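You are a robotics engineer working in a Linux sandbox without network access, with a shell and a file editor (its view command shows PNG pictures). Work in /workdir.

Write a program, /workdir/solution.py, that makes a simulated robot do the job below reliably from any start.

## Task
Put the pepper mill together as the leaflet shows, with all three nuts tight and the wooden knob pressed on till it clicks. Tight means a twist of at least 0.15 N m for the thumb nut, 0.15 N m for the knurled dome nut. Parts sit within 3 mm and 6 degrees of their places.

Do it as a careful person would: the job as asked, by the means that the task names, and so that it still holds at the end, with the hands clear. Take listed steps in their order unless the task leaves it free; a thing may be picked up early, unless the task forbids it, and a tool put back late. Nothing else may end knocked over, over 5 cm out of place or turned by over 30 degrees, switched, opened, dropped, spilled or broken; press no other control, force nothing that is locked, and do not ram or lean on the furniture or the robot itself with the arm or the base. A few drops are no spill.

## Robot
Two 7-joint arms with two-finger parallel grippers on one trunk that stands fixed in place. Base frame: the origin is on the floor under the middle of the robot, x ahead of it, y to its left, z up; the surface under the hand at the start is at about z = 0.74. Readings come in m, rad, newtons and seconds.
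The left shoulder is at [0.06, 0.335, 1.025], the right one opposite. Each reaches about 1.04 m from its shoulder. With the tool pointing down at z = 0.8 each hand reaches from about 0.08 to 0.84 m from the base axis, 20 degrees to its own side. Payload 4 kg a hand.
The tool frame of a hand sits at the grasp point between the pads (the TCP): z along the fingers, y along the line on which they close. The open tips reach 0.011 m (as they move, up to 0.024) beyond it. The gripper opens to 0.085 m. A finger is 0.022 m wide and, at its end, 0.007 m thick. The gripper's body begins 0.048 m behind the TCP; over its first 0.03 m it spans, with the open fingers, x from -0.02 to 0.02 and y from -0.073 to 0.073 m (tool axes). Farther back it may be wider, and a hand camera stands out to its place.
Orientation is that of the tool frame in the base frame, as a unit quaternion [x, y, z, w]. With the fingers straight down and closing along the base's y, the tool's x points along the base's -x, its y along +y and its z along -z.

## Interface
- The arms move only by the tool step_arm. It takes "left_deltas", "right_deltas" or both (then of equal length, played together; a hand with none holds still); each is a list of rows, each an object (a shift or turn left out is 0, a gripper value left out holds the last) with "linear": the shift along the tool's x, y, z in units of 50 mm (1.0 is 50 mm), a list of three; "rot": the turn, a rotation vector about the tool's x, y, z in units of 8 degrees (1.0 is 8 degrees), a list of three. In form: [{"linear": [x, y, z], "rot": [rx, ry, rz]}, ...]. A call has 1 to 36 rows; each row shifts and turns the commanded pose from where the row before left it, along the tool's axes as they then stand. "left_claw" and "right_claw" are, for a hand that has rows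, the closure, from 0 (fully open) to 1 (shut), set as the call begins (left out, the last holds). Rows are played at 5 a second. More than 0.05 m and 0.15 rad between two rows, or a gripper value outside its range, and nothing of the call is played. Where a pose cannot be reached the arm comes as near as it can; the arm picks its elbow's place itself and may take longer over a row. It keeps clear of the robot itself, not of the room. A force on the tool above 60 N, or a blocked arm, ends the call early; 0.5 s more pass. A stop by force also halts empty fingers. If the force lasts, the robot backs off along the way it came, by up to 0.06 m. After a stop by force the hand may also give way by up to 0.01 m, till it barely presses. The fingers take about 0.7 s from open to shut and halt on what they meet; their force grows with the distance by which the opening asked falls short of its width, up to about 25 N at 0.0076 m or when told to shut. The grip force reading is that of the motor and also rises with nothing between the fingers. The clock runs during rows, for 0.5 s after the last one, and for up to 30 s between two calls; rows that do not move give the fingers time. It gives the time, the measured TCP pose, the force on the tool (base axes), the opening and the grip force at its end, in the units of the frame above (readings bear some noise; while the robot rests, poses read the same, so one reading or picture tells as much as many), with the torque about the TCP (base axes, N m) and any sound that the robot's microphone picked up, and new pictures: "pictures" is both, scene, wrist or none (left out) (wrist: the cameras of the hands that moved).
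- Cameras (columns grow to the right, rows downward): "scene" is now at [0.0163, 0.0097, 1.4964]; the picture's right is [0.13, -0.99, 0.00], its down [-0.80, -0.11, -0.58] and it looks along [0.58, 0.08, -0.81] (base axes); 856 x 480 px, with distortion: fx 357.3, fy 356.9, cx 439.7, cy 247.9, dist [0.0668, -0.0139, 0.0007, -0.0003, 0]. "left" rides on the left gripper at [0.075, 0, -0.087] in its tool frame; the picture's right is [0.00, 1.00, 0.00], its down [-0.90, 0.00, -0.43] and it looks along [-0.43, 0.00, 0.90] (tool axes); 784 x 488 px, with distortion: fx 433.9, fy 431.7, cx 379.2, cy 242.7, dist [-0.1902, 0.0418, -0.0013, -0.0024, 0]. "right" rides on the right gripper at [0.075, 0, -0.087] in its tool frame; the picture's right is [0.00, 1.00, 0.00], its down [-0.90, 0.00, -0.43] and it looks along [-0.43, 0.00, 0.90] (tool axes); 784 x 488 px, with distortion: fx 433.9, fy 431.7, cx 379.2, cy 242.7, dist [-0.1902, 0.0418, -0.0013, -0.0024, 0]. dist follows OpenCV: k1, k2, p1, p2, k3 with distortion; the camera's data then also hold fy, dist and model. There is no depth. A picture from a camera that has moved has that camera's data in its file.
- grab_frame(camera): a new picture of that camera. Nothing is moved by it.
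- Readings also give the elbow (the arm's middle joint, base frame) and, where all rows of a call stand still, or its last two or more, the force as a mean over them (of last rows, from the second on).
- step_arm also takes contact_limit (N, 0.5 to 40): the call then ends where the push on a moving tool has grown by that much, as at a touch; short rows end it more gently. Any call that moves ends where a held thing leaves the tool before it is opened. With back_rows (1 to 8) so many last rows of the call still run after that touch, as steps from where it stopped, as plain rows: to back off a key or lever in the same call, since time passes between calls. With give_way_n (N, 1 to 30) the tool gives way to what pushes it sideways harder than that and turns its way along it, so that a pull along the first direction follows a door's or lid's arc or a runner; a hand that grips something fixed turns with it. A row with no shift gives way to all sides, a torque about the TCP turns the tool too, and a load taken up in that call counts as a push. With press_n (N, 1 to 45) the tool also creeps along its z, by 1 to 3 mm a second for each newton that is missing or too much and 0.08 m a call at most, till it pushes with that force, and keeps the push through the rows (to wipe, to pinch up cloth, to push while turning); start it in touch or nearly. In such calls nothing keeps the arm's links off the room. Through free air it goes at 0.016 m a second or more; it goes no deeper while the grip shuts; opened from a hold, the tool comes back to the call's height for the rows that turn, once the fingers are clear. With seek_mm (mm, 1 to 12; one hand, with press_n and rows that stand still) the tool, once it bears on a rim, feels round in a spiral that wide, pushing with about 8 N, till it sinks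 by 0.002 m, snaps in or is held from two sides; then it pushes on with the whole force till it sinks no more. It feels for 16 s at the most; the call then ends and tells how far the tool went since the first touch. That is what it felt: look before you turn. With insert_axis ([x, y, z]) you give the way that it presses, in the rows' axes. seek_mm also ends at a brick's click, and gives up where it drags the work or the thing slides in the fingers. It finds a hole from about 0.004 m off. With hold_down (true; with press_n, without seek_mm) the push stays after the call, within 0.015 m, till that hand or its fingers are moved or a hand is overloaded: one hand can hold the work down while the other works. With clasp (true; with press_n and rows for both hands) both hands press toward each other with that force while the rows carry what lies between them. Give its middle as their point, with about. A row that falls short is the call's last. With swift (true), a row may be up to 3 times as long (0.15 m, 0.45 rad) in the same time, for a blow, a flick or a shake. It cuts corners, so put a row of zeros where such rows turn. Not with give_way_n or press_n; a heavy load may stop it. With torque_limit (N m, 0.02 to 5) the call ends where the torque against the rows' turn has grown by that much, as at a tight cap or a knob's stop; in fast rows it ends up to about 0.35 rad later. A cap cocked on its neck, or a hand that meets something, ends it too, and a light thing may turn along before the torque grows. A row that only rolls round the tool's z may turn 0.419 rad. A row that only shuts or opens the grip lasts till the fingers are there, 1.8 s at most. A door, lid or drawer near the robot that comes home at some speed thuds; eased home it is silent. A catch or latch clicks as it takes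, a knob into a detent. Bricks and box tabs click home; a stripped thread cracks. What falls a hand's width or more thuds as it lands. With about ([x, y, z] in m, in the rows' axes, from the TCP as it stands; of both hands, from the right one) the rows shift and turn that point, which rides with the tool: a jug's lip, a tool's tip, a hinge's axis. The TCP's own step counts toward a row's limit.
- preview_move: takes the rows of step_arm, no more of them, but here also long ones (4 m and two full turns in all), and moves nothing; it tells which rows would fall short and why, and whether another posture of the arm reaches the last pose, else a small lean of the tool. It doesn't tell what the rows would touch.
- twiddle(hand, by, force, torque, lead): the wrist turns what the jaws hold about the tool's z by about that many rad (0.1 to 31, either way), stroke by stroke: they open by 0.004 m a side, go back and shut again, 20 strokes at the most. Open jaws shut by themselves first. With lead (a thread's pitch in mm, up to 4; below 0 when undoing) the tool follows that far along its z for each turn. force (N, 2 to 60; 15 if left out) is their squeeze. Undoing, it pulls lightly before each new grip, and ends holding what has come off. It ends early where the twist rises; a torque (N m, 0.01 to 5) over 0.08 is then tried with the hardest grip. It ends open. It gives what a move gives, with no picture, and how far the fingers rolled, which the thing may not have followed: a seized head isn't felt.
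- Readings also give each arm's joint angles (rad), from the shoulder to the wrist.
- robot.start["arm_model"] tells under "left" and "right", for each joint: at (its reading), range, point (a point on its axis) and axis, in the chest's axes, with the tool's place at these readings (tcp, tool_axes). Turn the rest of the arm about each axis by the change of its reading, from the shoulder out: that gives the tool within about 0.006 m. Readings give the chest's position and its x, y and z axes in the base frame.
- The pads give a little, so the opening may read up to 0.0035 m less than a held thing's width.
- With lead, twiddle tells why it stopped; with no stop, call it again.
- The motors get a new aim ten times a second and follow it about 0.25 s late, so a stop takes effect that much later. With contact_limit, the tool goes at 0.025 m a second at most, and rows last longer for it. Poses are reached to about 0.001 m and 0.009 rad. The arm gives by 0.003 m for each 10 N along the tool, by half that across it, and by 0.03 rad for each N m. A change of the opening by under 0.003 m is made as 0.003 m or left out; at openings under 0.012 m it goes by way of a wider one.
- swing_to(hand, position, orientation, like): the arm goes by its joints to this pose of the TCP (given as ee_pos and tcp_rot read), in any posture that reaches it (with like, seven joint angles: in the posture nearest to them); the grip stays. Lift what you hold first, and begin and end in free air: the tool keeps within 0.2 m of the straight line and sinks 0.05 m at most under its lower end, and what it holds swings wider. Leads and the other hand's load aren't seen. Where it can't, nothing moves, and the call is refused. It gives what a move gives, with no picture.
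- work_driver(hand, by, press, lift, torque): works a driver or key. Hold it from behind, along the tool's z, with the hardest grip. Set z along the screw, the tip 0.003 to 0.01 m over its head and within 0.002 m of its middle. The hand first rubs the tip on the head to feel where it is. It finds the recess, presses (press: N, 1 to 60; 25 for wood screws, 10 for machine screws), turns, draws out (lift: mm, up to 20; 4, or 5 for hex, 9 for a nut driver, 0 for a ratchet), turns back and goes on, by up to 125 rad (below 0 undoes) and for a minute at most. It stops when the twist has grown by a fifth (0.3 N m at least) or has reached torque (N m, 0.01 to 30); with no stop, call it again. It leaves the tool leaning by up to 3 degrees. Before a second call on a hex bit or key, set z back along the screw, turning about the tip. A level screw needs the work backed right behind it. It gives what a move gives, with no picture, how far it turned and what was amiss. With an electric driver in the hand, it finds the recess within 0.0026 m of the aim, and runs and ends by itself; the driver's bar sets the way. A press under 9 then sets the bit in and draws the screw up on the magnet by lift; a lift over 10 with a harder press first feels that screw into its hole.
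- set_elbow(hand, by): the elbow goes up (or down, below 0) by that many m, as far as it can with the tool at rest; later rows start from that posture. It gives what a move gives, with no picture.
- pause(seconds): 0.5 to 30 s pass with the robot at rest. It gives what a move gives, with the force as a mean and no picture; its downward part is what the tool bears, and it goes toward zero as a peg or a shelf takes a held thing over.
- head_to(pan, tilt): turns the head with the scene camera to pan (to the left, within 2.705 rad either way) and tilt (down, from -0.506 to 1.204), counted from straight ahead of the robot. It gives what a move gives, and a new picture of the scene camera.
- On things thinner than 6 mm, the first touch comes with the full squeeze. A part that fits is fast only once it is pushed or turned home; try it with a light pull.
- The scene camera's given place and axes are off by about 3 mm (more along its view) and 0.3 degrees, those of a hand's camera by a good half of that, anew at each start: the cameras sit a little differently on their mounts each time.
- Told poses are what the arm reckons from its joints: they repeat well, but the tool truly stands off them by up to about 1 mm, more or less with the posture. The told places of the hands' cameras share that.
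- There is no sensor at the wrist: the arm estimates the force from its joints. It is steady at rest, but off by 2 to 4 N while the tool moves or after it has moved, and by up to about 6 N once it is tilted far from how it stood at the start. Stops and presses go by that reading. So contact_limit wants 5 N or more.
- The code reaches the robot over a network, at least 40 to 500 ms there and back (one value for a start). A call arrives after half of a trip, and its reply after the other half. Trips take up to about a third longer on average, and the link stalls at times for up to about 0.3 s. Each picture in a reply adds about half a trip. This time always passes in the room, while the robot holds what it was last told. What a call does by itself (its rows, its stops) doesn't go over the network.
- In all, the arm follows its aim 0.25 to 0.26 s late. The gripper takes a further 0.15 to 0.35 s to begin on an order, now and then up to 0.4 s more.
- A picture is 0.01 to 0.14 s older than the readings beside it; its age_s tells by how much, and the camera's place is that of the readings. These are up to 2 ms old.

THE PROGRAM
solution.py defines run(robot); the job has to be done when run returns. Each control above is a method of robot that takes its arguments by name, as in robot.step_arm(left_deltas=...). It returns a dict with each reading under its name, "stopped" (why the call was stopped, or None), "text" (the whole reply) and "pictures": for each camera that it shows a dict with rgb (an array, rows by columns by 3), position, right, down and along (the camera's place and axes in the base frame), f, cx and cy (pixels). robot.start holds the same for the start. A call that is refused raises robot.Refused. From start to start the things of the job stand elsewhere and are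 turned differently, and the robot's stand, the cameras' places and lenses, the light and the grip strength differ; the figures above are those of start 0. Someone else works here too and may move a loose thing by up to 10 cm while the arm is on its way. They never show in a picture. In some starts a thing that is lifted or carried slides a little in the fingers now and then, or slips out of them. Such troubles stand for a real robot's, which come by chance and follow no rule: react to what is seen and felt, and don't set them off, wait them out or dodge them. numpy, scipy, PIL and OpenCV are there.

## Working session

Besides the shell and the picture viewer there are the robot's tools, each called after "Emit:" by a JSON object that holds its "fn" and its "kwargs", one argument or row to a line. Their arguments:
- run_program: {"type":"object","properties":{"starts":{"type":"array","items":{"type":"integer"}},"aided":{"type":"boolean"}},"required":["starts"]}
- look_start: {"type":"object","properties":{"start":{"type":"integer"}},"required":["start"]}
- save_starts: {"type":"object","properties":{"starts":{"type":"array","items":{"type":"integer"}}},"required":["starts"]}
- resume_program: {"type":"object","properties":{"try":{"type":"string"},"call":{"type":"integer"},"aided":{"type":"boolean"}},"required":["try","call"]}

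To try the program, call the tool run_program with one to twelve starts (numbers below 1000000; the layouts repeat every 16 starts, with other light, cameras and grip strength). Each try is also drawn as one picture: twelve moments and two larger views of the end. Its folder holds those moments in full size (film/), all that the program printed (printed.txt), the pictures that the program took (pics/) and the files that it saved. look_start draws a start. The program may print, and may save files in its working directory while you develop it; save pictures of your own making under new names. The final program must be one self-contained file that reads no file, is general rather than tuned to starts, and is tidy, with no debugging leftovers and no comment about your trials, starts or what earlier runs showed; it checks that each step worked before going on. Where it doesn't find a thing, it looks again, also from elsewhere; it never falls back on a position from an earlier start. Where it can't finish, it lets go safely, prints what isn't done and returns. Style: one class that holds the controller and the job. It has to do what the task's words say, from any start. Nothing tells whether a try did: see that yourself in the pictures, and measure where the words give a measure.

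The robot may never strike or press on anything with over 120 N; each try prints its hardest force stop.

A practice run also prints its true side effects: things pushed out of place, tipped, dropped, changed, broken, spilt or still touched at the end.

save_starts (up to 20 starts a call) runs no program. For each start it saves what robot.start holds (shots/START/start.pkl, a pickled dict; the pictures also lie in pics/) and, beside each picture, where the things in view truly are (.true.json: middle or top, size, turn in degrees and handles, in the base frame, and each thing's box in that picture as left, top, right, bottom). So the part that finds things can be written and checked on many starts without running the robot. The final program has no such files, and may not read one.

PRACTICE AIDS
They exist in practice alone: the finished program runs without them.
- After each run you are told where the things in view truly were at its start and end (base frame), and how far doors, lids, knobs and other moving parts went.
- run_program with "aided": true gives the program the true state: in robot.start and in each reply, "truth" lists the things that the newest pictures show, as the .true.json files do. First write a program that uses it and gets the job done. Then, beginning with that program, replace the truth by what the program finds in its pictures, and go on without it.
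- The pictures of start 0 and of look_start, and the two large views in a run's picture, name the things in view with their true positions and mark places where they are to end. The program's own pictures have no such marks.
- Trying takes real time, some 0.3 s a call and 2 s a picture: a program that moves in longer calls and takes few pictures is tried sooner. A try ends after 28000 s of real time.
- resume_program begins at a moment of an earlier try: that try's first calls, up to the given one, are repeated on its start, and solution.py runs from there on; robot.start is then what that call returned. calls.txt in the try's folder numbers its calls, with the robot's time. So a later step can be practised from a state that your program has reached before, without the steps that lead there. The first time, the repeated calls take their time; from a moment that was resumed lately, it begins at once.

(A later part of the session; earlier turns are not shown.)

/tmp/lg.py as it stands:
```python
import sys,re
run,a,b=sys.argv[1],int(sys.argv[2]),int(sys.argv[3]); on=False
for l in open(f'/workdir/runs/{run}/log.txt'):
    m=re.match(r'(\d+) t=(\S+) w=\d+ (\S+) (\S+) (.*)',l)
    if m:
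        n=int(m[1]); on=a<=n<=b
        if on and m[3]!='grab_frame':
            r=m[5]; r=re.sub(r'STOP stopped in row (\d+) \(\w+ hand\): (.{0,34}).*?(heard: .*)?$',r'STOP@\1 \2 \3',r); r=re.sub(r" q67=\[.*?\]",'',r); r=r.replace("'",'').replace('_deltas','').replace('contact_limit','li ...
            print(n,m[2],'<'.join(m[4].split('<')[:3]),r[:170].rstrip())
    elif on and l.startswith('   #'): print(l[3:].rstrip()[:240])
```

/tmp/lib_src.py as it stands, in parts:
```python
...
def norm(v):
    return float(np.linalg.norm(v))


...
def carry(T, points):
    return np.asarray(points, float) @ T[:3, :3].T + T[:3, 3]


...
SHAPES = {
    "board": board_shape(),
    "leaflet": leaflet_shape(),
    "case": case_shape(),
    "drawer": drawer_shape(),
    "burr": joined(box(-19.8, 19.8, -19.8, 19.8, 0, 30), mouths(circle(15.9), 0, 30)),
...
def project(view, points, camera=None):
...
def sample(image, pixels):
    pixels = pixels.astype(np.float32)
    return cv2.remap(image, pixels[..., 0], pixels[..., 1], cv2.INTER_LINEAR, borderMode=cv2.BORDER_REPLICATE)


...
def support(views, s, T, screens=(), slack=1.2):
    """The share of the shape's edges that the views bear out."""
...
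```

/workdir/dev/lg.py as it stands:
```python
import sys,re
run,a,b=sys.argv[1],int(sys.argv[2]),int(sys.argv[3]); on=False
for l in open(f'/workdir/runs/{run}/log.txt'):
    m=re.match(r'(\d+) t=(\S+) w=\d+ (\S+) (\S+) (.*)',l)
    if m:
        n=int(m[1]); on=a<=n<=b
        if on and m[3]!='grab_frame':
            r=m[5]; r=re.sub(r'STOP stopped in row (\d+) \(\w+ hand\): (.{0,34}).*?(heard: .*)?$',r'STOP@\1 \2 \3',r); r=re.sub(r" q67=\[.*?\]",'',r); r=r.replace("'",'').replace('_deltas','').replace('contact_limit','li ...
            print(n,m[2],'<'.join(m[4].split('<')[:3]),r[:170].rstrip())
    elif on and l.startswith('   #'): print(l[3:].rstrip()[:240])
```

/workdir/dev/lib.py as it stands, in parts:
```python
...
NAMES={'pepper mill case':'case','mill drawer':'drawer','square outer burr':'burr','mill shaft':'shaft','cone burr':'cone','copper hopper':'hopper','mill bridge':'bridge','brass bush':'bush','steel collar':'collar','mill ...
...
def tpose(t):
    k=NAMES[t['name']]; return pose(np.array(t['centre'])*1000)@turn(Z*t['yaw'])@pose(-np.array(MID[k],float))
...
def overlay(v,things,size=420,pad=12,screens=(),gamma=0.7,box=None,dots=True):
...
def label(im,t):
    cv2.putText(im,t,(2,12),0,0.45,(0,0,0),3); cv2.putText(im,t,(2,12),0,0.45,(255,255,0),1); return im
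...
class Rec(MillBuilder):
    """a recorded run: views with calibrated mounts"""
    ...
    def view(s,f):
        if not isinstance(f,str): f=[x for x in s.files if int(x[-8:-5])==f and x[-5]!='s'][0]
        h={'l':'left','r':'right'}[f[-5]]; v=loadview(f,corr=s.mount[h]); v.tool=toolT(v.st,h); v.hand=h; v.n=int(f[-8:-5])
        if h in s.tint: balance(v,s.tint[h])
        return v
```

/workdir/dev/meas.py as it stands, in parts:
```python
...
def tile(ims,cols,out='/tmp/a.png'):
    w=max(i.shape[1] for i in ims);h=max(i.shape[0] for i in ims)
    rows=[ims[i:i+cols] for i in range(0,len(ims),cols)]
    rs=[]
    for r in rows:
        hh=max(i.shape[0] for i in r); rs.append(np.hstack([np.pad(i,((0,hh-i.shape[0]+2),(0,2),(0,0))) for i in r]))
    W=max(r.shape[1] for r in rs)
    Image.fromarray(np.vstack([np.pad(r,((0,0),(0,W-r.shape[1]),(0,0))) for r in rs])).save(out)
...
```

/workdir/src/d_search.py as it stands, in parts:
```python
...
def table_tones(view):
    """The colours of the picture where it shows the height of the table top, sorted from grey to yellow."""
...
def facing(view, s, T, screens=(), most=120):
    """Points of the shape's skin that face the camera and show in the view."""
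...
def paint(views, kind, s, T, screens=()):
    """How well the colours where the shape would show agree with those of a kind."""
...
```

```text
truly, at the start (base frame, m): pepper mill case middle [0.541, -0.034, 0.807], turned -104.0 degrees; mill drawer middle [0.453, 0.36, 0.765], turned 119.0 degrees; square outer burr middle [0.624, 0.436, 0.763], turned -105.0 degrees; mill shaft middle [0.657, 0.257, 0.803], turned -87.0 degrees; cone burr middle [0.596, 0.227, 0.769], turned -137.0 degrees; copper hopper middle [0.378, 0.189, 0.76], turned -127.0 degrees; mill bridge middle [0.687, -0.298, 0.76], turned -90.0 degrees; brass bush middle [0.376, -0.418, 0.748], turned -23.0 degrees; steel collar middle [0.575, -0.3, 0.752], turned -90.0 degrees; mill crank middle [0.635, -0.292, 0.769], turned -90.0 degrees; thumb nut middle [0.484, -0.358, 0.755], turned -53.0 degrees; thumb nut middle [0.483, -0.215, 0.755], turned -145.0 degrees; knurled dome nut middle [0.762, -0.316, 0.749], turned 41.0 degrees; wooden crank knob middle [0.562, -0.38, 0.765], turned 25.0 degrees; ribbed white board middle [0.595, -0.3, 0.75], turned -90.0 degrees; large white board middle [0.568, 0.342, 0.759], turned -87.0 degrees
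truly, at the end (base frame, m): pepper mill case middle [0.542, -0.034, 0.807], turned -105.0 degrees; mill drawer middle [0.525, -0.028, 0.765], turned -105.0 degrees; square outer burr middle [0.537, -0.032, 0.813], turned 76.0 degrees; mill shaft middle [0.537, -0.033, 0.845], turned -104.0 degrees; cone burr middle [0.596, 0.227, 0.769], turned -137.0 degrees; copper hopper middle [0.378, 0.189, 0.76], turned -127.0 degrees; mill bridge middle [0.687, -0.298, 0.76], turned -90.0 degrees; brass bush middle [0.376, -0.418, 0.748], turned -23.0 degrees; steel collar middle [0.575, -0.3, 0.752], turned -90.0 degrees; mill crank middle [0.635, -0.292, 0.769], turned -90.0 degrees; thumb nut middle [0.484, -0.358, 0.755], turned -53.0 degrees; thumb nut middle [0.483, -0.215, 0.755], turned -145.0 degrees; knurled dome nut middle [0.762, -0.316, 0.749], turned 41.0 degrees; wooden crank knob middle [0.562, -0.38, 0.765], turned 25.0 degrees; folded orange t-shirt middle [0.555, -0.574, 0.771], turned -89.0 degrees; folded grey t-shirt middle [0.565, -0.57, 0.75], turned -91.0 degrees
truly, parts that move: white cake box right side turns from 90 (shut) to 0 (open) degrees: -0 at the start, -0 to -0 on the way, -0 at the end; white cake box right back ear turns from 90 (shut) to 0 (open) degrees: 0 at the start, 0 to 0 on the way, 0 at the end; white cake box right front ear turns from 90 (shut) to 0 (open) degrees: -0 at the start, -0 to -0 on the way, -0 at the end; white cake box right lid wing turns from 90 (shut) to 0 (open) degrees: 0 at the start, 0 to 0 on the way, 0 at the end
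195 TROUBLE cone burr the cone was not found
235 TROUBLE cone burr the cone was not found
294 TROUBLE cone burr the cone was not found
343 TROUBLE cone burr the cone was not found
383 TROUBLE cone burr the cone was not found
433 TROUBLE cone burr the cone was not found
482 TROUBLE cone burr the cone was not found
522 TROUBLE cone burr the cone was not found
Not done: cone burr, hopper, bridge, left thumb nut, right thumb nut, bush, collar, crank, dome nut, knob (the cone was not found).
wall 3259 cpu 840 calls 525 done 3

start 15: the program ran to its end; ended at 1669 s after 572 calls; force stops 0; side effects: none; picture: runs/014_start15/film.png
truly, at the start (base frame, m): pepper mill case middle [0.583, 0.067, 0.807], turned -93.0 degrees; mill drawer middle [0.527, 0.474, 0.765], turned 87.0 degrees; square outer burr middle [0.553, 0.329, 0.763], turned 57.0 degrees; mill shaft middle [0.703, 0.286, 0.803], turned -88.0 degrees; cone burr middle [0.715, 0.206, 0.761], turned -111.0 degrees; copper hopper middle [0.893, 0.377, 0.76], turned 143.0 degrees; mill bridge middle [0.737, -0.248, 0.76], turned -90.0 degrees; brass bush middle [0.612, -0.192, 0.756], turned 54.0 degrees; steel collar middle [0.625, -0.25, 0.752], turned -90.0 degrees; mill crank middle [0.685, -0.242, 0.769], turned -90.0 degrees; thumb nut middle [0.579, -0.069, 0.747], turned 108.0 degrees; thumb nut middle [0.709, -0.157, 0.755], turned -73.0 degrees; knurled dome nut middle [0.639, -0.379, 0.754], turned -155.0 degrees; wooden crank knob middle [0.796, -0.246, 0.757], turned 172.0 degrees; ribbed white board middle [0.645, -0.25, 0.75], turned -90.0 degrees; folded orange t-shirt middle [0.605, -0.524, 0.771], turned -89.0 degrees
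truly, at the end (base frame, m): pepper mill case middle [0.605, 0.072, 0.807], turned -85.0 degrees; mill drawer middle [0.589, 0.069, 0.765], turned -85.0 degrees; square outer burr middle [0.6, 0.071, 0.813], turned -85.0 degrees; mill shaft middle [0.6, 0.071, 0.845], turned -86.0 degrees; cone burr middle [0.601, 0.072, 0.825], turned 131.0 degrees; copper hopper middle [0.601, 0.07, 0.835], turned 91.0 degrees; mill bridge middle [0.601, 0.071, 0.859], turned -85.0 degrees; brass bush middle [0.612, -0.192, 0.756], turned 54.0 degrees; steel collar middle [0.625, -0.25, 0.752], turned -90.0 degrees; mill crank middle [0.685, -0.242, 0.769], turned -90.0 degrees; thumb nut middle [0.624, -0.01, 0.752], turned -79.0 degrees; thumb nut middle [0.596, 0.121, 0.87], turned -129.0 degrees; knurled dome nut middle [0.639, -0.379, 0.754], turned -155.0 degrees; wooden crank knob middle [0.796, -0.246, 0.757], turned 172.0 degrees; white cake box right front ear middle [0.361, 0.7, 0.741], turned to -0.0 degrees (shut 90.0, open 0.0); folded orange t-shirt middle [0.605, -0.524, 0.771], turned -89.0 degrees
truly, parts that move: white cake box right front ear turns from 90 (shut) to 0 (open) degrees: -0 at the start, -0 to -0 on the way, -0 at the end; white cake box right side turns from 90 (shut) to 0 (open) degrees: -0 at the start, -0 to -0 on the way, -0 at the end; white cake box right back ear turns from 90 (shut) to 0 (open) degrees: 0 at the start, 0 to 0 on the way, 0 at the end
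64 TROUBLE drawer the drawer did not go in
238 TROUBLE cone burr the cone was not found
278 TROUBLE cone burr the cone was not found
328 TROUBLE cone burr the cone was not found
512 TROUBLE right thumb nut stopped in row 10 (left hand): the held thing left the tool; the commanded pose is now the measured one
527 TROUBLE right thumb nut no grip on the nut is within reach
534 TROUBLE right thumb nut no grip on the nut is within reach
541 TROUBLE right thumb nut no grip on the nut is within reach
548 TROUBLE right thumb nut no grip on the nut is within reach
555 TROUBLE right thumb nut no grip on the nut is within reach
562 TROUBLE right thumb nut no grip on the nut is within reach
569 TROUBLE right thumb nut no grip on the nut is within reach
Not done: right thumb nut, bush, collar, crank, dome nut, knob (no grip on the nut is within reach).
wall 3572 cpu 635 calls 572 done 7
```

```bash
cd /workdir; python3 dev/lg.py 014_start1 56 82 | cut -c1-230; cat dev/gv.py | head -30
```

```text
56 118.8 steer<slide<slide_in {left: 6, lim: 7} l:[468.5, -95.1, 790.0] F[-0.7, 0.9, 0.7] g6.8/30.9
# gauge drawer case 0.70 d[-0.1  0.6 -0.6] -0.0 | HELD 0.63 [  -0.3 -106.7   11. ] lean[0. 0.] y-0.9 d[-0.1 -1.3 -0.4]
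59 122.1 set_fingers<let_go<release {left: 1, left_claw: 0.755} l:[468.3, -95.2, 790.1] F[-0.7, 0.9, 1.3] g20.8/0.1
60 123.5 let_go<release<fit {left: 4} l:[467.6, -95.3, 830.2] F[-0.5, 1.5, -0.6] g21.2/0.1
# gauge drawer case 0.72 d[ 0.6 -0.4 -0.2] -0.2 | drawer 0.61 [   0.8 -107.3    1.2] lean[ 6.8 -0.1] y-0.1
63 131.8 travel<park<bring {left: 25} l:[350.4, 498.8, 1041.2] F[-0.2, 0.8, -0.4] g21.2/0.0
64 136.8 travel<bring<push_drawer {right: 15, right_claw: 1.0} r:[418.7, -90.0, 819.4] F[-0.4, -2.4, -1.6] g0.0/25.0
# watch left [240 -20  72] 0.51 [0.7 0.7]
65 141.8 travel<watch<push_drawer {left: 17, left_claw: 0.0} l:[531.4, 48.3, 875.7] F[-1.0, -0.3, 0.7] g85.2/0.2
# gauge drawer case 0.75 d[-3.4  1.7 -0.2] 0.0 | drawer 0.61 [   2.6 -107.4    0.8] lean[7.7 0.4] y0.3
68 145.9 steer<push_drawer<assemble {right: 9, lim: 6.0} r:[418.9, -86.3, 773.9] F[-0.3, -2.0, 0.4] g0.0/25.2
69 148.8 steer<push_drawer<assemble {right: 11, lim: 8} r:[467.1, -65.0, 776.3] F[-0.3, -2.6, -0.1] g0.0/25.0
70 150.4 steer<push_drawer<assemble {right: 5, lim: 8} r:[475.0, -61.5, 774.0] F[-0.4, -2.5, 0.1] g0.0/24.6
71 151.5 push_drawer<assemble<persist {right: 2} r:[461.2, -68.1, 779.4] F[0.8, 0.0, 1.0] g0.0/25.1
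# gauge drawer case 0.78 d[ 1.8 -0.3 -0. ] 0.1 | drawer 0.00 [  0.  -56.3   8. ] lean[0. 0.] y-0.0
# TROUBLE drawer the drawer is not where it should be
# CHECKPOINT trouble 73 cpu 105
74 154.5 notice_loss<recover<persist {seconds: 1}
75 157.0 steer<clear_hands<recover {left: 9, lim: 15} l:[530.4, 49.4, 917.1] F[-0.5, 0.0, 0.2] g85.2/0.1
76 159.4 steer<clear_hands<recover {right: 9, lim: 15} r:[461.9, -67.0, 820.8] F[-1.4, -2.1, -0.9] g0.0/25.0
77 164.2 travel<park<clear_hands {left: 20, right: 20} l:[350.5, 498.8, 1041.4] F[1.5, 0.9, 1.6] g85.2/0.1 r:[347.1, -499.9, 1040.3] F[-0.5, -3.2, 0.1] g0.0/25.1
78 169.1 travel<bring<push_drawer {right: 20, right_claw: 1.0} r:[464.1, -65.6, 819.1] F[-1.3, -2.4, -0.4] g0.0/24.9
# watch left [240 -40  72] 0.39 [0.9 0.4]
79 173.4 travel<watch<push_drawer {left: 18, left_claw: 0.0} l:[565.9, 32.1, 876.4] F[-1.0, 0.3, 2.2] g85.2/0.1
# gauge drawer case 0.79 d[ 1.8 -0.2 -0.2] 0.1 | drawer 0.00 [ -0.  -56.3   8. ] lean[0. 0.] y-0.0
# TROUBLE drawer the drawer is not where it should be
# CHECKPOINT trouble 81 cpu 106
82 176.5 notice_loss<recover<persist {seconds: 1}
"""gv.py run n [n...] : overlay of gauge results -> /tmp/a.png ; env RAW=1 no dots, SIZE, ZOOM=x,y,z,r (case frame)"""
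from lib import *
import os
def things_of(g):
    names=g['names']; sh=[mill_shape(tuple(o for o in g['fitted'] if o not in names))]+[SHAPES[STEPS[o].kind] for o in names]+([SHAPES[g['held']]] if g['held'] else [])
    return sh
def gviews(d,g):
    vs=[]
    for n,T in zip(g['ns'],g['cams']):
        f=glob.glob(f'{d}/v{n:03d}?.pkl')[0]; h={'l':'left','r':'right'}[f[-5]]; v=loadview(f,corr=g['mount'][h]); v.T0=v.T; v.T=T; v.screens+=[(SHAPES[k],P) for k,P in g['screens']]; v.hand=h; vs.append(v)
    return vs
if __name__=='__main__':
    d='/workdir/runs/'+sys.argv[1]; ims=[]
    for n in sys.argv[2:]:
        g=pickle.load(open(f'{d}/g{int(n):03d}.pkl','rb')); th=list(zip(things_of(g),g['poses']))
        for v in gviews(d,g):
            box=None
            if 'ZOOM' in os.environ:
                *c,r=map(float,os.environ['ZOOM'].split(',')); p=carry(g['poses'][0],c); q=project(v,p); k=r*v.focal[0]/norm(p-v.T[:3,3]); box=(*(q-k),*(q+k))
            ims.append(label(overlay(v,th,int(os.environ.get('SIZE',600)),box=box,dots='RAW' not in os.environ),f"{n} {g['name']} {v.hand}"))
    tile(ims,int(os.environ.get('COLS',2)))
```

```bash
cd /workdir; echo S3; grep '#' runs/014_start3/log.txt | grep -i "drawer" | grep -v CHECK | head -24 | cut -c1-200; echo S13;  grep '#' runs/014_start13/log.txt | grep -i "cone" | grep -v CHECK | head -14 | cut -c1-200;  echo S15;  grep '#' runs/014_start15/log.txt | grep -i "cone" | grep -v "CHECK\|gauge\|ledge" | head -20 | cut -c1-200; echo S7;  grep '#' runs/014_start7/log.txt | grep -i "dome" | grep -v "CHECK\|gauge\|ledge" | head -24 | cut -c1-200
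```

```text
S3
   # survey drawer 0.55 [525.7 377.3 763.8] T0 y-167
   # match drawer 0.58 [525.6 377.2 763.9] T0 y-167 | 0.53 [525.6 377.2 763.9] T0 y-167 | 0.18 [537.5 326.6 763.8] T0 y13 |
   # plan drawer left 0.09 [492.7 411.7 788.6] lean 0 yaw -167 grip [24.   3.2 41.6] goal [356.   36.5 791.8] lean 0 yaw -102
   # sight drawer [0.2 0.4 0.9] 0.69 0.74 0.00
   # TROUBLE drawer the drawer is no longer where it was
   # match drawer 0.04 [529.6 381.5 769.4] T5 y-167 | 0.07 [486.2 392.6 762.6] T1 y-74 | 0.07 [564.2 405.4 767.1] T0 y16 |
   # match drawer 0.05 [529.  382.9 765.3] T1 y-165 | 0.07 [485.3 390.  763. ] T6 y-74 |
   # TROUBLE drawer the drawer was not found
   # TROUBLE drawer the drawer was not found
   # TROUBLE drawer the drawer was not found
   # TROUBLE drawer the drawer was not found
   # TROUBLE drawer the drawer was not found
   # TROUBLE drawer the drawer was not found
   # TROUBLE drawer the drawer was not found
S13
   # survey cone 0.28 [ 633.4 -489.3  752.1] T96 y17
   # match cone 0.07 [ 632.7 -489.1  754.4] T93 y18 | 0.14 [ 650.5 -507.2  752.6] T92 y-64 | 0.14 [ 653.9 -536.3  750.8] T94 y-110 |
   # match cone 0.12 [ 633.3 -490.8  750.3] T99 y16 | 0.13 [ 693.2 -370.9  761.2] T91 y11 |
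   # survey cone 0.27 [ 485.9 -486.   760. ] T69 y174
   # match cone 0.14 [ 487.  -486.8  760.6] T72 y174 | 0.21 [ 590.7 -488.5  754.7] T71 y23 | 0.18 [ 570.5 -489.6  758.7] T67 y12 |
   # match cone 0.03 [ 485.7 -487.7  759.3] T64 y173 |
   # survey cone 0.24 [ 666.8 -301.3  749.8] T78 y-80
   # match cone 0.14 [ 666.2 -300.   749. ] T79 y-79 | 0.21 [ 655.8 -289.8  767.9] T73 y93 |
   # match cone 0.19 [ 663.6 -301.5  753.2] T81 y-78 |
   # TROUBLE cone burr the cone was not found
   # TROUBLE cone burr the cone was not found
   # survey cone 0.29 [ 481.4 -493.2  747. ] T93 y168
   # match cone 0.17 [ 480.5 -493.   747.2] T87 y-3 | 0.18 [ 493.8 -488.5  758.8] T45 y156 | 0.18 [ 493.8 -488.5  758.8] T45 y156 |
   # match cone 0.10 [ 479.9 -492.1  749.9] T90 y150 | 0.11 [ 482.  -492.5  750.5] T89 y176 |
S15
   # survey cone 0.26 [ 534.9 -440.8  751.1] T99 y169
   # match cone 0.01 [ 535.9 -440.   749.6] T97 y169 | 0.06 [ 616.5 -388.2  763. ] T50 y-12 |
   # match cone 0.14 [ 536.9 -442.   748.4] T96 y167 | 0.12 [ 555.2 -439.7  752.1] T89 y178 |
   # survey cone 0.27 [ 715.3 -254.   751.6] T90 y-105
   # match cone 0.16 [ 716.  -254.4  752.6] T82 y83 | 0.23 [ 710.8 -243.9  763.6] T43 y-96 |
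   # match cone 0.26 [ 715.2 -254.9  755.4] T69 y86 | 0.21 [ 709.3 -247.4  772.2] T24 y-115 |
   # match cone 0.18 [ 714.3 -254.   759.7] T64 y86 |
   # match cone 0.25 [ 715.  -255.7  756.7] T69 y86 | 0.26 [ 708.8 -254.7  767.5] T68 y-93 |
   # survey cone 0.22 [ 713.1 -253.7  755.6] T83 y85
   # match cone 0.23 [ 713.  -253.9  756. ] T69 y87 | 0.18 [ 712.9 -240.7  763.3] T24 y-101 |
   # match cone 0.25 [ 714.7 -255.   755.1] T70 y87 | 0.20 [ 709.2 -247.1  772.8] T25 y-101 |
   # TROUBLE cone burr the cone was not found
   # TROUBLE cone burr the cone was not found
   # survey cone 0.21 [ 714.1 -252.9  755.3] T92 y-99
   # match cone 0.18 [ 714.1 -251.   753.8] T78 y87 | 0.21 [ 711.2 -246.1  762.7] T48 y-96 |
   # match cone 0.19 [ 714.7 -252.5  757.6] T88 y86 | 0.20 [ 713.8 -248.5  757.3] T70 y-81 |
   # TROUBLE cone burr the cone was not found
   # survey cone 0.30 [714.7 205.7 760.9] T0 y0
   # match cone 0.26 [715.1 205.8 759.2] T0 y0 | 0.23 [715.1 205.8 759.2] T0 y-0 | 0.15 [714.2 209.3 763.5] T1 y0 |
   # plan cone left 1.47 [715.1 205.8 791. ] lean 0 yaw 30 grip [ 0.  0. 51.] goal [600.4  71.7 855.8] lean 0 yaw -85
S7
   # survey dome 0.34 [ 538.3 -368.1  749.7] T180 y179
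   # survey dome 0.31 [ 538.3 -368.6  756.5] T0 y-2
   # survey dome 0.35 [ 538.2 -368.2  749.4] T180 y177
   # match dome 0.49 [ 537.9 -368.7  750.7] T177 y179 | 0.50 [ 538.  -369.3  750.6] T180 y179 | 0.19 [ 545.9 -369.2  751.6] T94 y85 |
   # plan dome None 20.00
   # plan dome None 20.00
   # plan dome right 5.13 [ 538.1 -358.3  774.9] lean 45 yaw 89 grip [-11.1   0.  -14.8] goal [ 412.1 -261.   766. ] lean 45 yaw 120
   # sight dome [-0.  0. -0.] 0.52 0.55 0.46
   # sight dome [-0.4  0.4 -0.8] 0.56 0.73
   # gripped dome 23.20 [-4.1 -0.  18.9] [-2.6  0.  18.3]
   # match dome 0.23 [ 400.8 -240.6  753.5] T92 y2 | 0.23 [ 400.3 -240.1  751. ] T91 y-137 | 0.20 [ 400.  -238.3  752.8] T79 y142 |
   # match dome 0.24 [ 401.5 -241.4  753.4] T97 y-38 | 0.18 [ 400.  -245.5  752. ] T71 y-145 | 0.10 [ 512.4 -362.   759.9] T89 y-123 |
   # survey dome 0.15 [ 860.6 -493.4  756. ] T65 y-84
   # match dome 0.02 [ 861.6 -493.7  756.2] T58 y-62 | 0.02 [ 970.6 -380.6  762.4] T21 y65 | 0.02 [ 955.6 -371.6  759.4] T35 y27 |
   # match dome 0.03 [ 858.8 -492.1  753.9] T68 y-81 | 0.04 [ 961.4 -582.5  761.4] T76 y11 | 0.02 [ 974.1 -377.6  751.8] T96 y-92 |
   # survey dome 0.13 [ 752.5 -113.2  750.7] T58 y37
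   # match dome 0.06 [ 753.3 -114.   751.2] T54 y34 | 0.12 [ 758.4 -108.1  752.1] T56 y37 | 0.09 [759.8 -34.6 751.7] T65 y-1 |
   # match dome 0.11 [ 751.  -109.2  753.6] T52 y58 | 0.14 [ 745.9 -127.   759.5] T102 y-60 | 0.12 [ 746.8 -117.3  759.4] T105 y-58 |
   # TROUBLE dome nut the dome was not found
   # survey dome 0.21 [ 857.8 -475.2  763.9] T96 y-103
   # match dome 0.03 [ 854.  -474.5  766.4] T95 y-55 | 0.02 [ 968.2 -374.4  753.2] T75 y16 | 0.02 [ 969.3 -373.6  751.8] T76 y13 |
   # match dome 0.04 [ 855.7 -475.3  764.7] T96 y-107 | 0.02 [ 970.6 -388.3  751.4] T72 y29 | 0.01 [ 975.3 -356.1  752.2] T93 y-24 |
   # survey dome 0.11 [757.5 132.5 761.7] T102 y5
   # match dome 0.12 [758.6 134.7 762.3] T107 y-59 | 0.24 [767.5  85.7 750.8] T70 y153 | 0.22 [773.3 117.  749.3] T7 y-1 |
```

```bash
cd /workdir; cat src/b_parts.py | sed -n 95,219p
```

```text
# ---------------------------------------------------------------- the mill's parts

TABLE, BOARD, RIBS = 740.0, 748.0, 756.0
DECK, SHOULDER, POST_TOP, POST_X = 75.0, 115.0, 134.8, 50.0
CRANK_ARM = 78.0


def case_shape():
    """Its x points to the right of someone who faces the drawer's opening."""
    wall, pocket = 59.7, 20.55
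    body = [block(-wall, -pocket, -wall, wall, 7, DECK), block(pocket, wall, -wall, wall, 7, DECK),
            block(-pocket, pocket, -wall, -pocket, 7, DECK), block(-pocket, pocket, pocket, wall, 7, DECK),
            frame(rectangle(-wall, wall, -wall, wall), 7.7, DECK, 3.0), box(-69.5, 69.5, -wall, 69.6, 0.9, 6.7, 3.0)]
    marks = [mark([(x, y, DECK) for x, y in rectangle(-pocket, pocket, -pocket, pocket)], Z),
             mark([(x, -wall, z) for x, z in rectangle(-52.5, 52.5, 7.7, 44.1)], -Y, 3.0),
             mark([(x, -wall, z) for x, z in rectangle(-25.1, 25.1, 46.4, 62.2)], -Y)]
    post = lathe([(0, DECK), (5.3, DECK), (5.3, SHOULDER), (3, SHOULDER), (3, POST_TOP - 1), (2, POST_TOP),
                  (0, POST_TOP)])
    return joined(*body, *marks, tube(5.6, 9, 56, 64), *(posed(post, shift(side * POST_X)) for side in (-1, 1)))


def drawer_shape():
    """Its origin is under the middle of its front face, and y points into the case."""
    walls = [block(-49.7, -46, 6, 106.8, 0, 30.7), block(46, 49.7, 6, 106.8, 0, 30.7),
             block(-49.7, 49.7, 103.2, 106.8, 0, 30.7), block(-49.7, 49.7, 6, 106.8, 0, 3),
             box(-50.8, 50.8, 0, 6.3, 0, 34, 3.0), block(-6, 6, -18, -10, 11, 23)]
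    rims = [frame(rectangle(-49.7, 49.7, 6.3, 106.8), 0.3, 30.7, 3.0),
            mark([(x, y, 30.7) for x, y in rectangle(-46, 46, 5, 103.2)], Z, 3.0),
            *(mark([(side * 49.7, y, 3.4) for y in (7, 106)], side * X, 6.0) for side in (-1, 1))]
    knob = lathe([(0, 0), (3.6, 0), (3.6, 7.5), (7.3, 11.5), (7.3, 17), (6.3, 18), (0, 18)])
    knob = posed(shape([knob.edges]), shift(z=17) @ turn(X * 90))
    return joined(*walls, *rims, knob)


def crank_shape():
    """Its origin is under the square hole."""
    side = [(-11, 7.5), (-9.8, 9.8), (-7, 11), (9, 11), (80, 7.4), (84, 5.4), (86, 2)]
    return joined(frame([(x, -y) for x, y in side] + side[::-1], 0, 7.8), block(-10, 30, -10, 10, 0, 7.8),
                  block(30, 84, -7.2, 7.2, 0, 7.8), mouths(rectangle(-4, 4, -4, 4), 0, 7.8),
                  posed(rod(3, 7.8, 26), shift(CRANK_ARM)))


def dome_shape():
    lobes = [radius * heading(45 * k + offset)[:2] for k in range(8)
             for radius, offset in ((12.4, -3), (12.4, 3), (11.1, 22.5))]
    core = lathe([(3, 0), (10.9, 0), (10.9, 12), (3, 12)])
    cap = lathe([(0, 12), (10.3, 12), (9.2, 15.2), (6.8, 17.4), (3.6, 18.6), (0, 19)])
    return joined(frame(lobes, 0, 12, 1.8), shape(skin=[core.skin], bands=[core.bands]), cap)


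def shaft_shape():
    """Its long sides have few edge samples, since only its ends tell how high it stands."""
    stem = rod(4.95, 0, 89.4)
    sides = abs(stem.edges[:, 1, 2]) > 0.5
    edges = stem.edges[~sides | (stem.edges[:, 0, 2] % 4.5 < 1.5)]
    return joined(shape([edges], [stem.skin], [stem.bands]), box(-3.5, 3.5, -3.5, 3.5, 89.4, 97.3, 1.5),
                  lathe([(0, 97.3), (3, 97.3), (3, 107.7), (2, 108.7), (0, 108.7)]))


def board_shape():
    corners = [turn(Z * quarter)[:2, :2] @ ((106, 106) + 14 * heading(a)[:2])
               for quarter in (0, 90, 180, 270) for a in (0, 30, 60, 90)]
    return joined(frame(corners, 0, 8, 6.0), block(-119, 119, -119, 119, 0, 8, 4.0))


def leaflet_shape():
    """A sheet that leans back; its origin is the middle of its foot, and y points behind it."""
    sheet = joined(frame(rectangle(-210, 210, 0, 297), -0.5, 0, 5.0), block(-210, 210, 0, 297, -0.5, 0, 4.0))
    return posed(sheet, turn(X * 60))


SHAPES = {
    "board": board_shape(),
    "leaflet": leaflet_shape(),
    "case": case_shape(),
    "drawer": drawer_shape(),
    "burr": joined(box(-19.8, 19.8, -19.8, 19.8, 0, 30), mouths(circle(15.9), 0, 30)),
    "shaft": shaft_shape(),
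    "cone": lathe([(5.4, 0), (13.4, 0), (13.4, 3), (8.8, 20), (8.8, 42), (5.4, 42)]),
    "hopper": lathe([(29.1, 0), (31.5, 0), (31.5, 12.5), (42.4, 40), (40.3, 40), (29.1, 12.5)], 2.5),
    "bridge": joined(box(-63, 63, -11.95, 11.95, 0, 7.8), mouths(circle(8.1), 0, 7.8),
                     *(mouths(circle(3.5, side * POST_X), 0, 7.8) for side in (-1, 1))),
    "nut": lathe([(3.4, 0), (7.2, 0), (7.2, 4), (12.2, 4), (12.2, 13.7), (3.4, 13.7)]),
    "bush": lathe([(5.45, 0), (7.5, 0), (7.5, 8.2), (11.5, 8.2), (11.5, 16.6), (5.45, 16.6)]),
    "collar": tube(5.45, 17, 0, 7.6),
    "crank": crank_shape(),
    "dome": dome_shape(),
    "knob": lathe([(3, 0), (9.2, 0), (9.2, 18), (12.6, 19.6), (14.6, 22.5), (15.1, 26), (14.6, 29.3), (12.2, 32.2),
                   (7, 33.7), (0, 34), (0, 18), (3, 18)]),
    "holder": tube(6.2, 14, 0, 30),
    "peg": rod(4.5, 0, 12),
    "rib": block(-4, 4, -45, 45, 0, 8),
}

# What is fixed on the board that holds the shaft, and on the one that bears the bridge.
HOLDER_PLACE, PEG_PLACE, RIB_PLACES = shift(90, 86, 8), shift(75, -22, 8), (shift(-34, 63, 8), shift(30, 63, 8))

# Colours as log ratios (red/green, green/blue, brightness) to the table top's, and their spreads.
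PAINTS = {
    "wood": ((0.14, 0.0, -0.6), (0.09, 0.14, 0.35)),
    "copper": ((0.5, 0.38, -1.0), (0.16, 0.18, 0.5)),
    "brass": ((0.07, 0.58, -0.25), (0.11, 0.2, 0.55)),
    "black": ((-0.16, -0.26, -1.0), (0.08, 0.11, 0.35)),
    "iron": ((-0.14, -0.23, -0.55), (0.08, 0.11, 0.35)),
    "steel": ((-0.13, -0.22, -0.12), (0.07, 0.11, 0.33)),
    "white": ((-0.16, -0.25, 0.32), (0.05, 0.07, 0.35)),
}
PAINT_OF = {"board": "white", "leaflet": "white", "case": "wood", "drawer": "wood", "knob": "wood",
            "hopper": "copper", "nut": "brass", "bush": "brass", "bridge": "black", "crank": "black",
            "burr": "iron", "cone": "iron", "shaft": "steel", "collar": "steel", "dome": "steel"}

# The turn about its z after which a part that is not round looks the same.
PERIOD = {"board": 90, "leaflet": 360, "case": 360, "drawer": 360, "crank": 360, "bridge": 180, "burr": 90}

# The tilts at which things may come to rest.
TILTS = {"board": (0,), "leaflet": (0,), "case": (0,), "drawer": (0,), "bridge": (0,), "crank": (0,),
         "burr": (0, 90), "shaft": (0, 90), "collar": (0, 20), "hopper": (0, 15, 75, 180)}
ANY_TILT = (0, 22, 45, 70, 93, 180)

# The things that face the robot: their least yaw, and the span from there.
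YAWS = {"case": (-150, 120), "leaflet": (-110, 40)}
FLOORS = {"board": (TABLE,), "leaflet": (TABLE,), "case": (TABLE,),
          "bridge": (TABLE, BOARD, RIBS), "crank": (TABLE, BOARD, RIBS)}
```

```bash
cd /workdir; cat > dev/pt.py <<'E'
"""pt.py run kind a b : crops of a part at its true place in views a..b, with support and tones"""
from lib import *
import os
def crops(run,kind,a,b,most=6,size=220):
    r=Rec(run); ims=[]
    for f in r.files:
        n=int(f[-8:-5])
        if not a<=n<=b or f[-5]=='s': continue
        v=r.view(f)
        for t in v.truth or []:
            if NAMES.get(t['name'])!=kind: continue
            T=tpose(t); s=SHAPES[kind]; p=facing(v,s,T)
            if len(p)<15: continue
            tones=sample(v.tone,project(v,p)[None]/2)[0]
            print(run,n,v.hand[0],f'dist {norm(v.T[:3,3]-T[:3,3]):.0f} sup {support([v],s,T):.2f} paint {paint([v],kind,s,T):.2f} tone',np.median(tones,0),'tint',r.tint[v.hand],'table',np.median(table_tones(v),0)[:3])
            q=project(v,carry(T,s.middle)); k=(30+np.ptp(s.skin[:,0],axis=0).max()*.7)*v.focal[0]/norm(v.T[:3,3]-T[:3,3])
            ims.append(label(overlay(v,[(s,T)],size,box=(*(q-k),*(q+k)),dots=False,gamma=1),f'{run[9:]}/{n}'))
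        if len(ims)>=most: break
    return ims
if __name__=='__main__':
    ims=[]
    for spec in sys.argv[1:]:
        run,kind,a,b=spec.split(','); ims+=crops(run,kind,int(a),int(b),int(os.environ.get('MOST',4)))
    tile(ims,int(os.environ.get('COLS',4)))
E
dev/py pt.py 014_start13,cone,1,20 014_start15,cone,1,20 014_start3,drawer,27,60 014_start7,dome,1,20
```

```text
014_start13 2 l dist 442 sup 0.62 paint 0.48 tone [-0.15 -0.22 -0.86  0.14] tint [0.2  0.31] table [-0.03 -0.04 -0.03]
014_start13 5 l dist 453 sup 0.72 paint 0.68 tone [-0.16 -0.23 -0.69  0.2 ] tint [0.2  0.31] table [-0.03 -0.03  0.05]
014_start13 8 l dist 370 sup 0.69 paint 0.79 tone [-0.17 -0.24 -0.4   0.12] tint [0.2  0.31] table [-0.02 -0.02 -0.02]
014_start13 9 r dist 471 sup 0.69 paint 0.30 tone [-0.07 -0.11 -0.64  0.27] tint [0.23 0.34] table [-0.02 -0.03  0.03]
014_start15 5 l dist 538 sup 0.78 paint 0.13 tone [-0.01 -0.06 -0.83  0.08] tint [0.21 0.27] table [-0.01 -0.03  0.04]
014_start15 8 l dist 427 sup 0.85 paint 0.17 tone [-0.02 -0.08 -0.78  0.14] tint [0.21 0.27] table [-0.02 -0.07  0.06]
014_start15 9 r dist 502 sup 0.52 paint 0.14 tone [-0.03 -0.05 -0.73  0.19] tint [0.19 0.28] table [-0.02 -0.03  0.  ]
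014_start15 11 l dist 422 sup 0.76 paint 0.12 tone [-0.   -0.04 -0.85  0.17] tint [0.21 0.27] table [-0.01 -0.04  0.03]
014_start3 31 l dist 258 sup 0.52 paint 0.57 tone [ 0.19  0.02 -0.95  0.2 ] tint [0.17 0.27] table [-0.01 -0.02  0.05]
014_start3 33 l dist 247 sup 0.60 paint 0.56 tone [ 0.15 -0.02 -0.98  0.14] tint [0.17 0.27] table [-0.02 -0.05  0.04]
014_start3 35 l dist 375 sup 0.65 paint 0.60 tone [ 0.1  -0.1  -0.73  0.08] tint [0.17 0.27] table [-0.02 -0.04  0.02]
014_start3 37 l dist 386 sup 0.62 paint 0.59 tone [ 0.18  0.01 -0.86  0.07] tint [0.17 0.27] table [-0.01 -0.03  0.04]
014_start7 3 r dist 412 sup 0.34 paint 0.56 tone [-0.18 -0.26 -0.22  0.52] tint [0.19 0.3 ] table [-0.03 -0.03  0.07]
014_start7 9 r dist 458 sup 0.35 paint 0.39 tone [-0.18 -0.26  0.2   0.41] tint [0.19 0.3 ] table [-0.03 -0.05  0.03]
014_start7 12 r dist 361 sup 0.35 paint 0.48 tone [-0.17 -0.26  0.04  0.66] tint [0.19 0.3 ] table [-0.03 -0.04  0.  ]
014_start7 15 r dist 350 sup 0.23 paint 0.32 tone [-0.17 -0.27  0.23  0.57] tint [0.19 0.3 ] table [-0.01 -0.02  0.01]
```

View /tmp/a.png

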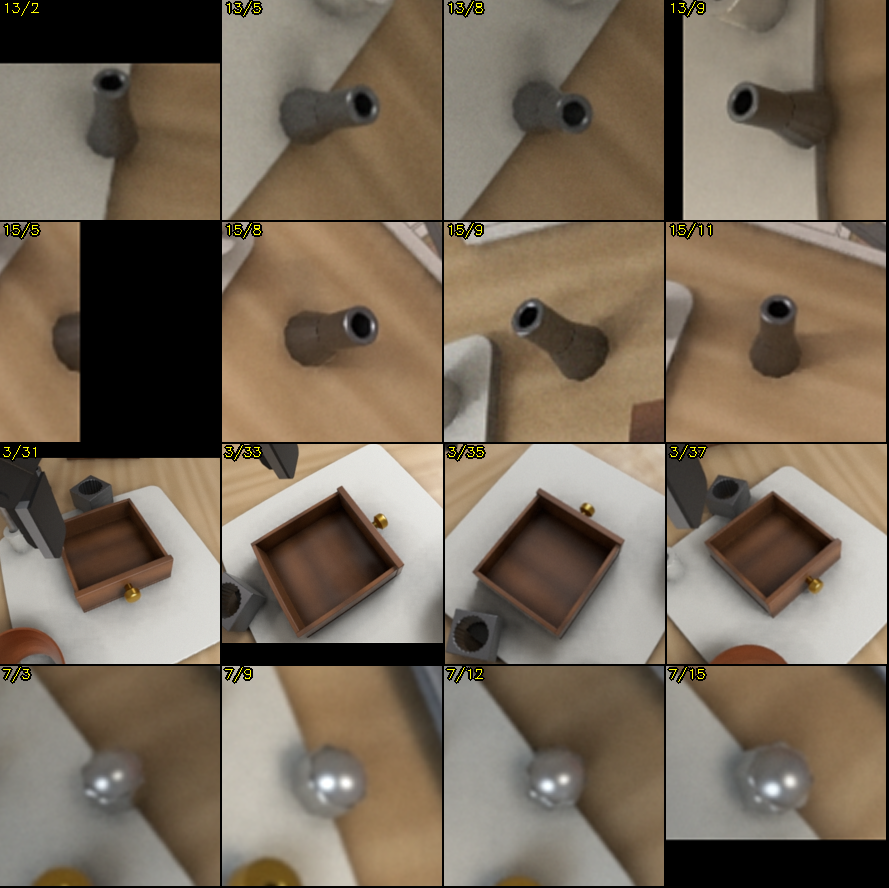

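```bash
cd /workdir; python3 dev/lg.py 014_start5 262 276 | cut -c1-200; echo ...; python3 dev/lg.py 014_start5 372 403 | cut -c1-420
```

```text
# gauge bridge case 0.75 d[0.3 0.1 0.6] -0.0 | bridge 0.71 [  0.    0.2 114.8] lean[-0.2 -0.1] y0.1
# CHECKPOINT left thumb nut 262 cpu 182
263 628.7 travel<park<study {left: 15} l:[348.8, 499.0, 1041.2] F[-1.1, 0.4, -1.3] g85.3/0.1
264 632.4 travel<study<inspect {right: 9, right_claw: 0.0} r:[703.4, -60.5, 857.8] F[0.5, -0.9, 0.8] g85.3/0.2
266 638.2 travel<study<inspect {right: 20, right_claw: 0.0} r:[709.5, -3.5, 872.6] F[-0.5, -1.3, 0.5] g85.3/0.0
# match nut 0.52 [715.2  -4.  747.7] T0 y0 | 0.49 [717.4  -4.8 747.5] T0 y0 | 0.25 [723.4  -4.1 744.3] T49 y-169 |
# rival 0.38
# plan nut right 3.33 [713.9  -4.8 773.5] lean 15 yaw -150 grip [ 1.6  0.  32.6] goal [592.8  69.8 896.1] lean 15 yaw -87
268 645.5 travel<bring<take {right: 6, right_claw: 0.551} r:[711.8, -4.2, 826.7] F[-0.3, 0.2, 0.4] g38.5/0.1
# sight nut [ 0.1 -0.5  0.3] 0.76 0.22 0.20
270 648.8 steer<take<fetch {right: 8, lim: 8} r:[713.7, -6.2, 788.5] F[-0.4, -0.3, 1.0] g38.5/0.1
271 650.4 steer<take<fetch {right: 3, lim: 8} r:[714.5, -4.3, 773.7] F[-0.5, 0.8, 0.8] g38.5/0.0
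# sight nut [ 2.1 -0.4 -1.4] 0.66 0.74
273 652.9 set_fingers<take<fetch {right: 1, right_claw: 1.0} r:[714.5, -4.4, 774.4] F[-0.7, 1.0, 1.1] g24.7/36.5
# gripped nut 24.70 [-6.4  0.  33.4] [-6.9  0.  31.9]
274 654.9 take<fetch<assemble {right: 5} r:[714.3, -4.5, 812.3] F[0.1, 0.9, 0.5] g0.0/27.2 STOP@5 the held thing left the tool; the
# TROUBLE left thumb nut the nut slipped out of the fingers
# CHECKPOINT trouble 274 cpu 187
275 656.8 notice_loss<recover<persist {seconds: 1}
276 659.8 steer<clear_hands<recover {right: 9, lim: 15} r:[714.1, -3.5, 852.8] F[-0.5, -2.2, -0.6] g0.0/27.8
...
# gauge right thumb nut case 0.72 d[-0.3  3.4  0.5] -0.1 | HELD 0.72 [ 51.3  -2.6 174.1] lean[-0.6 -1.2] y0.3 d[ 0.4  0.8 -1.8]
374 1111.0 steer<lower<pass_ledge {right: 7, lim: 6.0} r:[601.2, -40.0, 904.6] F[0.9, -1.2, 0.0] g23.1/36.8
# gauge right thumb nut case 0.73 d[-0.3 -0.4  0.4] 0.0 | HELD 0.73 [ 49.5   0.3 140.9] lean[0.7 0.7] y-0.2 d[ 0.2  0.7 -0.1]
377 1115.2 steer<lower<pass_ledge {right: 1, lim: 6.0} r:[600.3, -39.9, 903.3] F[-0.9, -1.2, 0.4] g23.1/36.7
378 1116.4 steer<lower<pass_ledge {right: 1, lim: 6.0} r:[602.6, -40.5, 900.9] F[-1.8, -1.3, 1.3] g23.1/37.2
379 1118.7 steer<lower<pass_ledge {right: 7, lim: 6.0} r:[600.6, -40.5, 893.3] F[-0.2, -3.6, 2.0] g23.1/36.9
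# ledge right thumb nut 134.80 try 0 [ 50.3  -0.7 129.5] [50.  0.]
380 1119.9 steer<lower<fit {right: 1, lim: 6.0} r:[600.6, -40.5, 893.3] F[-0.6, -3.6, 6.3] g23.1/36.5
381 1121.9 steer<lower<fit {right: 8, lim: 6.0} r:[600.6, -40.5, 893.3] F[0.4, -2.7, 1.7] g23.1/37.0 STOP@5 the force on the tool changed by a
382 1123.4 set_fingers<let_go<release {right: 1, right_claw: 0.551} r:[600.7, -40.5, 893.4] F[0.5, -2.6, 1.2] g38.0/0.1
383 1125.2 let_go<release<fit {right: 4} r:[600.9, -41.0, 933.6] F[-1.2, -2.1, -0.3] g38.0/0.1
# gauge right thumb nut case 0.72 d[0.6 0.2 0.5] -0.2 | right thumb nut 0.82 [ 49.6  -0.5 129.1] lean[-0.4  0.3] y0.2
386 1132.3 travel<park<bring {left: 17} l:[348.5, 499.5, 1040.6] F[-1.7, 0.7, -1.5] g84.8/0.1
387 1139.5 travel<bring<tighten {right: 31, right_claw: 0.551} r:[600.6, -28.2, 920.9] F[-1.0, 0.0, 1.6] g38.0/0.1
# watch left [280  30  62] 0.75 [0.5 0.5]
388 1143.8 travel<watch<tighten {left: 16, left_claw: 0.0} l:[532.9, 88.5, 980.6] F[-1.5, -0.1, -1.3] g84.8/0.0
# gauge right thumb nut case 0.69 d[-0.6 -3.6  0.1] 0.0 | right thumb nut 0.78 [ 50.   -0.4 128.7] lean[-0.3 -0.1] y0.2
391 1148.6 steer<tighten<assemble {right: 4, lim: 8} r:[597.5, -27.0, 908.4] F[-0.6, -1.5, 1.3] g38.0/0.0
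392 1149.9 steer<tighten<assemble {right: 2, lim: 8} r:[596.3, -27.2, 901.3] F[0.4, -0.6, 0.5] g38.0/0.0
393 1151.2 steer<tighten<assemble {right: 2, lim: 8} r:[598.3, -27.5, 896.3] F[0.4, 0.1, 1.6] g38.0/0.0
394 1211.0 tighten<assemble<persist {hand: right, by: 31, force: 15, torque: 0.25, lead: 1.0} r:[599.0, -26.8, 894.6] F[-0.6, 1.1, 0.8] g35.1/0.0  fingers rolled: 13.614 strokes: 5
395 1283.3 tighten<assemble<persist {hand: right, by: 31, force: 15, torque: 0.25, lead: 1.0} r:[598.1, -26.6, 893.1] F[-2.4, -0.6, 0.8] g35.1/0.0  fingers rolled: 15.708 strokes: 6
396 1339.5 tighten<assemble<persist {hand: right, by: 31, force: 15, torque: 0.25, lead: 1.0} r:[598.1, -26.9, 892.5] F[-0.4, -0.8, 0.8] g35.6/0.1 STOP the twist at the wrist rose to the torque asked for fi
397 1378.3 tighten<assemble<persist {hand: right, by: 31, force: 15, torque: 0.25, lead: 1.0} r:[600.4, -26.1, 893.4] F[0.0, 0.1, 0.3] g36.4/0.1 STOP the twist at the wrist rose to the torque asked for fing
398 1390.1 tighten<assemble<persist {hand: right, by: 31, force: 15, torque: 0.25, lead: 1.0} r:[600.1, -25.4, 893.7] F[0.6, -1.1, -1.2] g35.1/0.1 STOP the twist at the wrist rose to the torque asked for fi
399 1391.8 set_fingers<let_go<tighten {right: 1, right_claw: 0.551} r:[600.1, -25.4, 893.8] F[0.7, -1.0, -1.2] g38.5/0.1
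400 1393.4 let_go<tighten<assemble {right: 3} r:[600.1, -25.8, 922.3] F[0.2, -0.2, 1.6] g38.5/0.0
# gauge right thumb nut case 0.06 d[-0.6 -0.6 -0.3] -6.1 | right thumb nut 0.46 [ 42.7   6.  126.3] lean[-1.1  0.9] y0.1
# TROUBLE right thumb nut the case is no longer where it was
# CHECKPOINT trouble 402 cpu 235
403 1397.9 notice_loss<recover<persist {seconds: 1}
```

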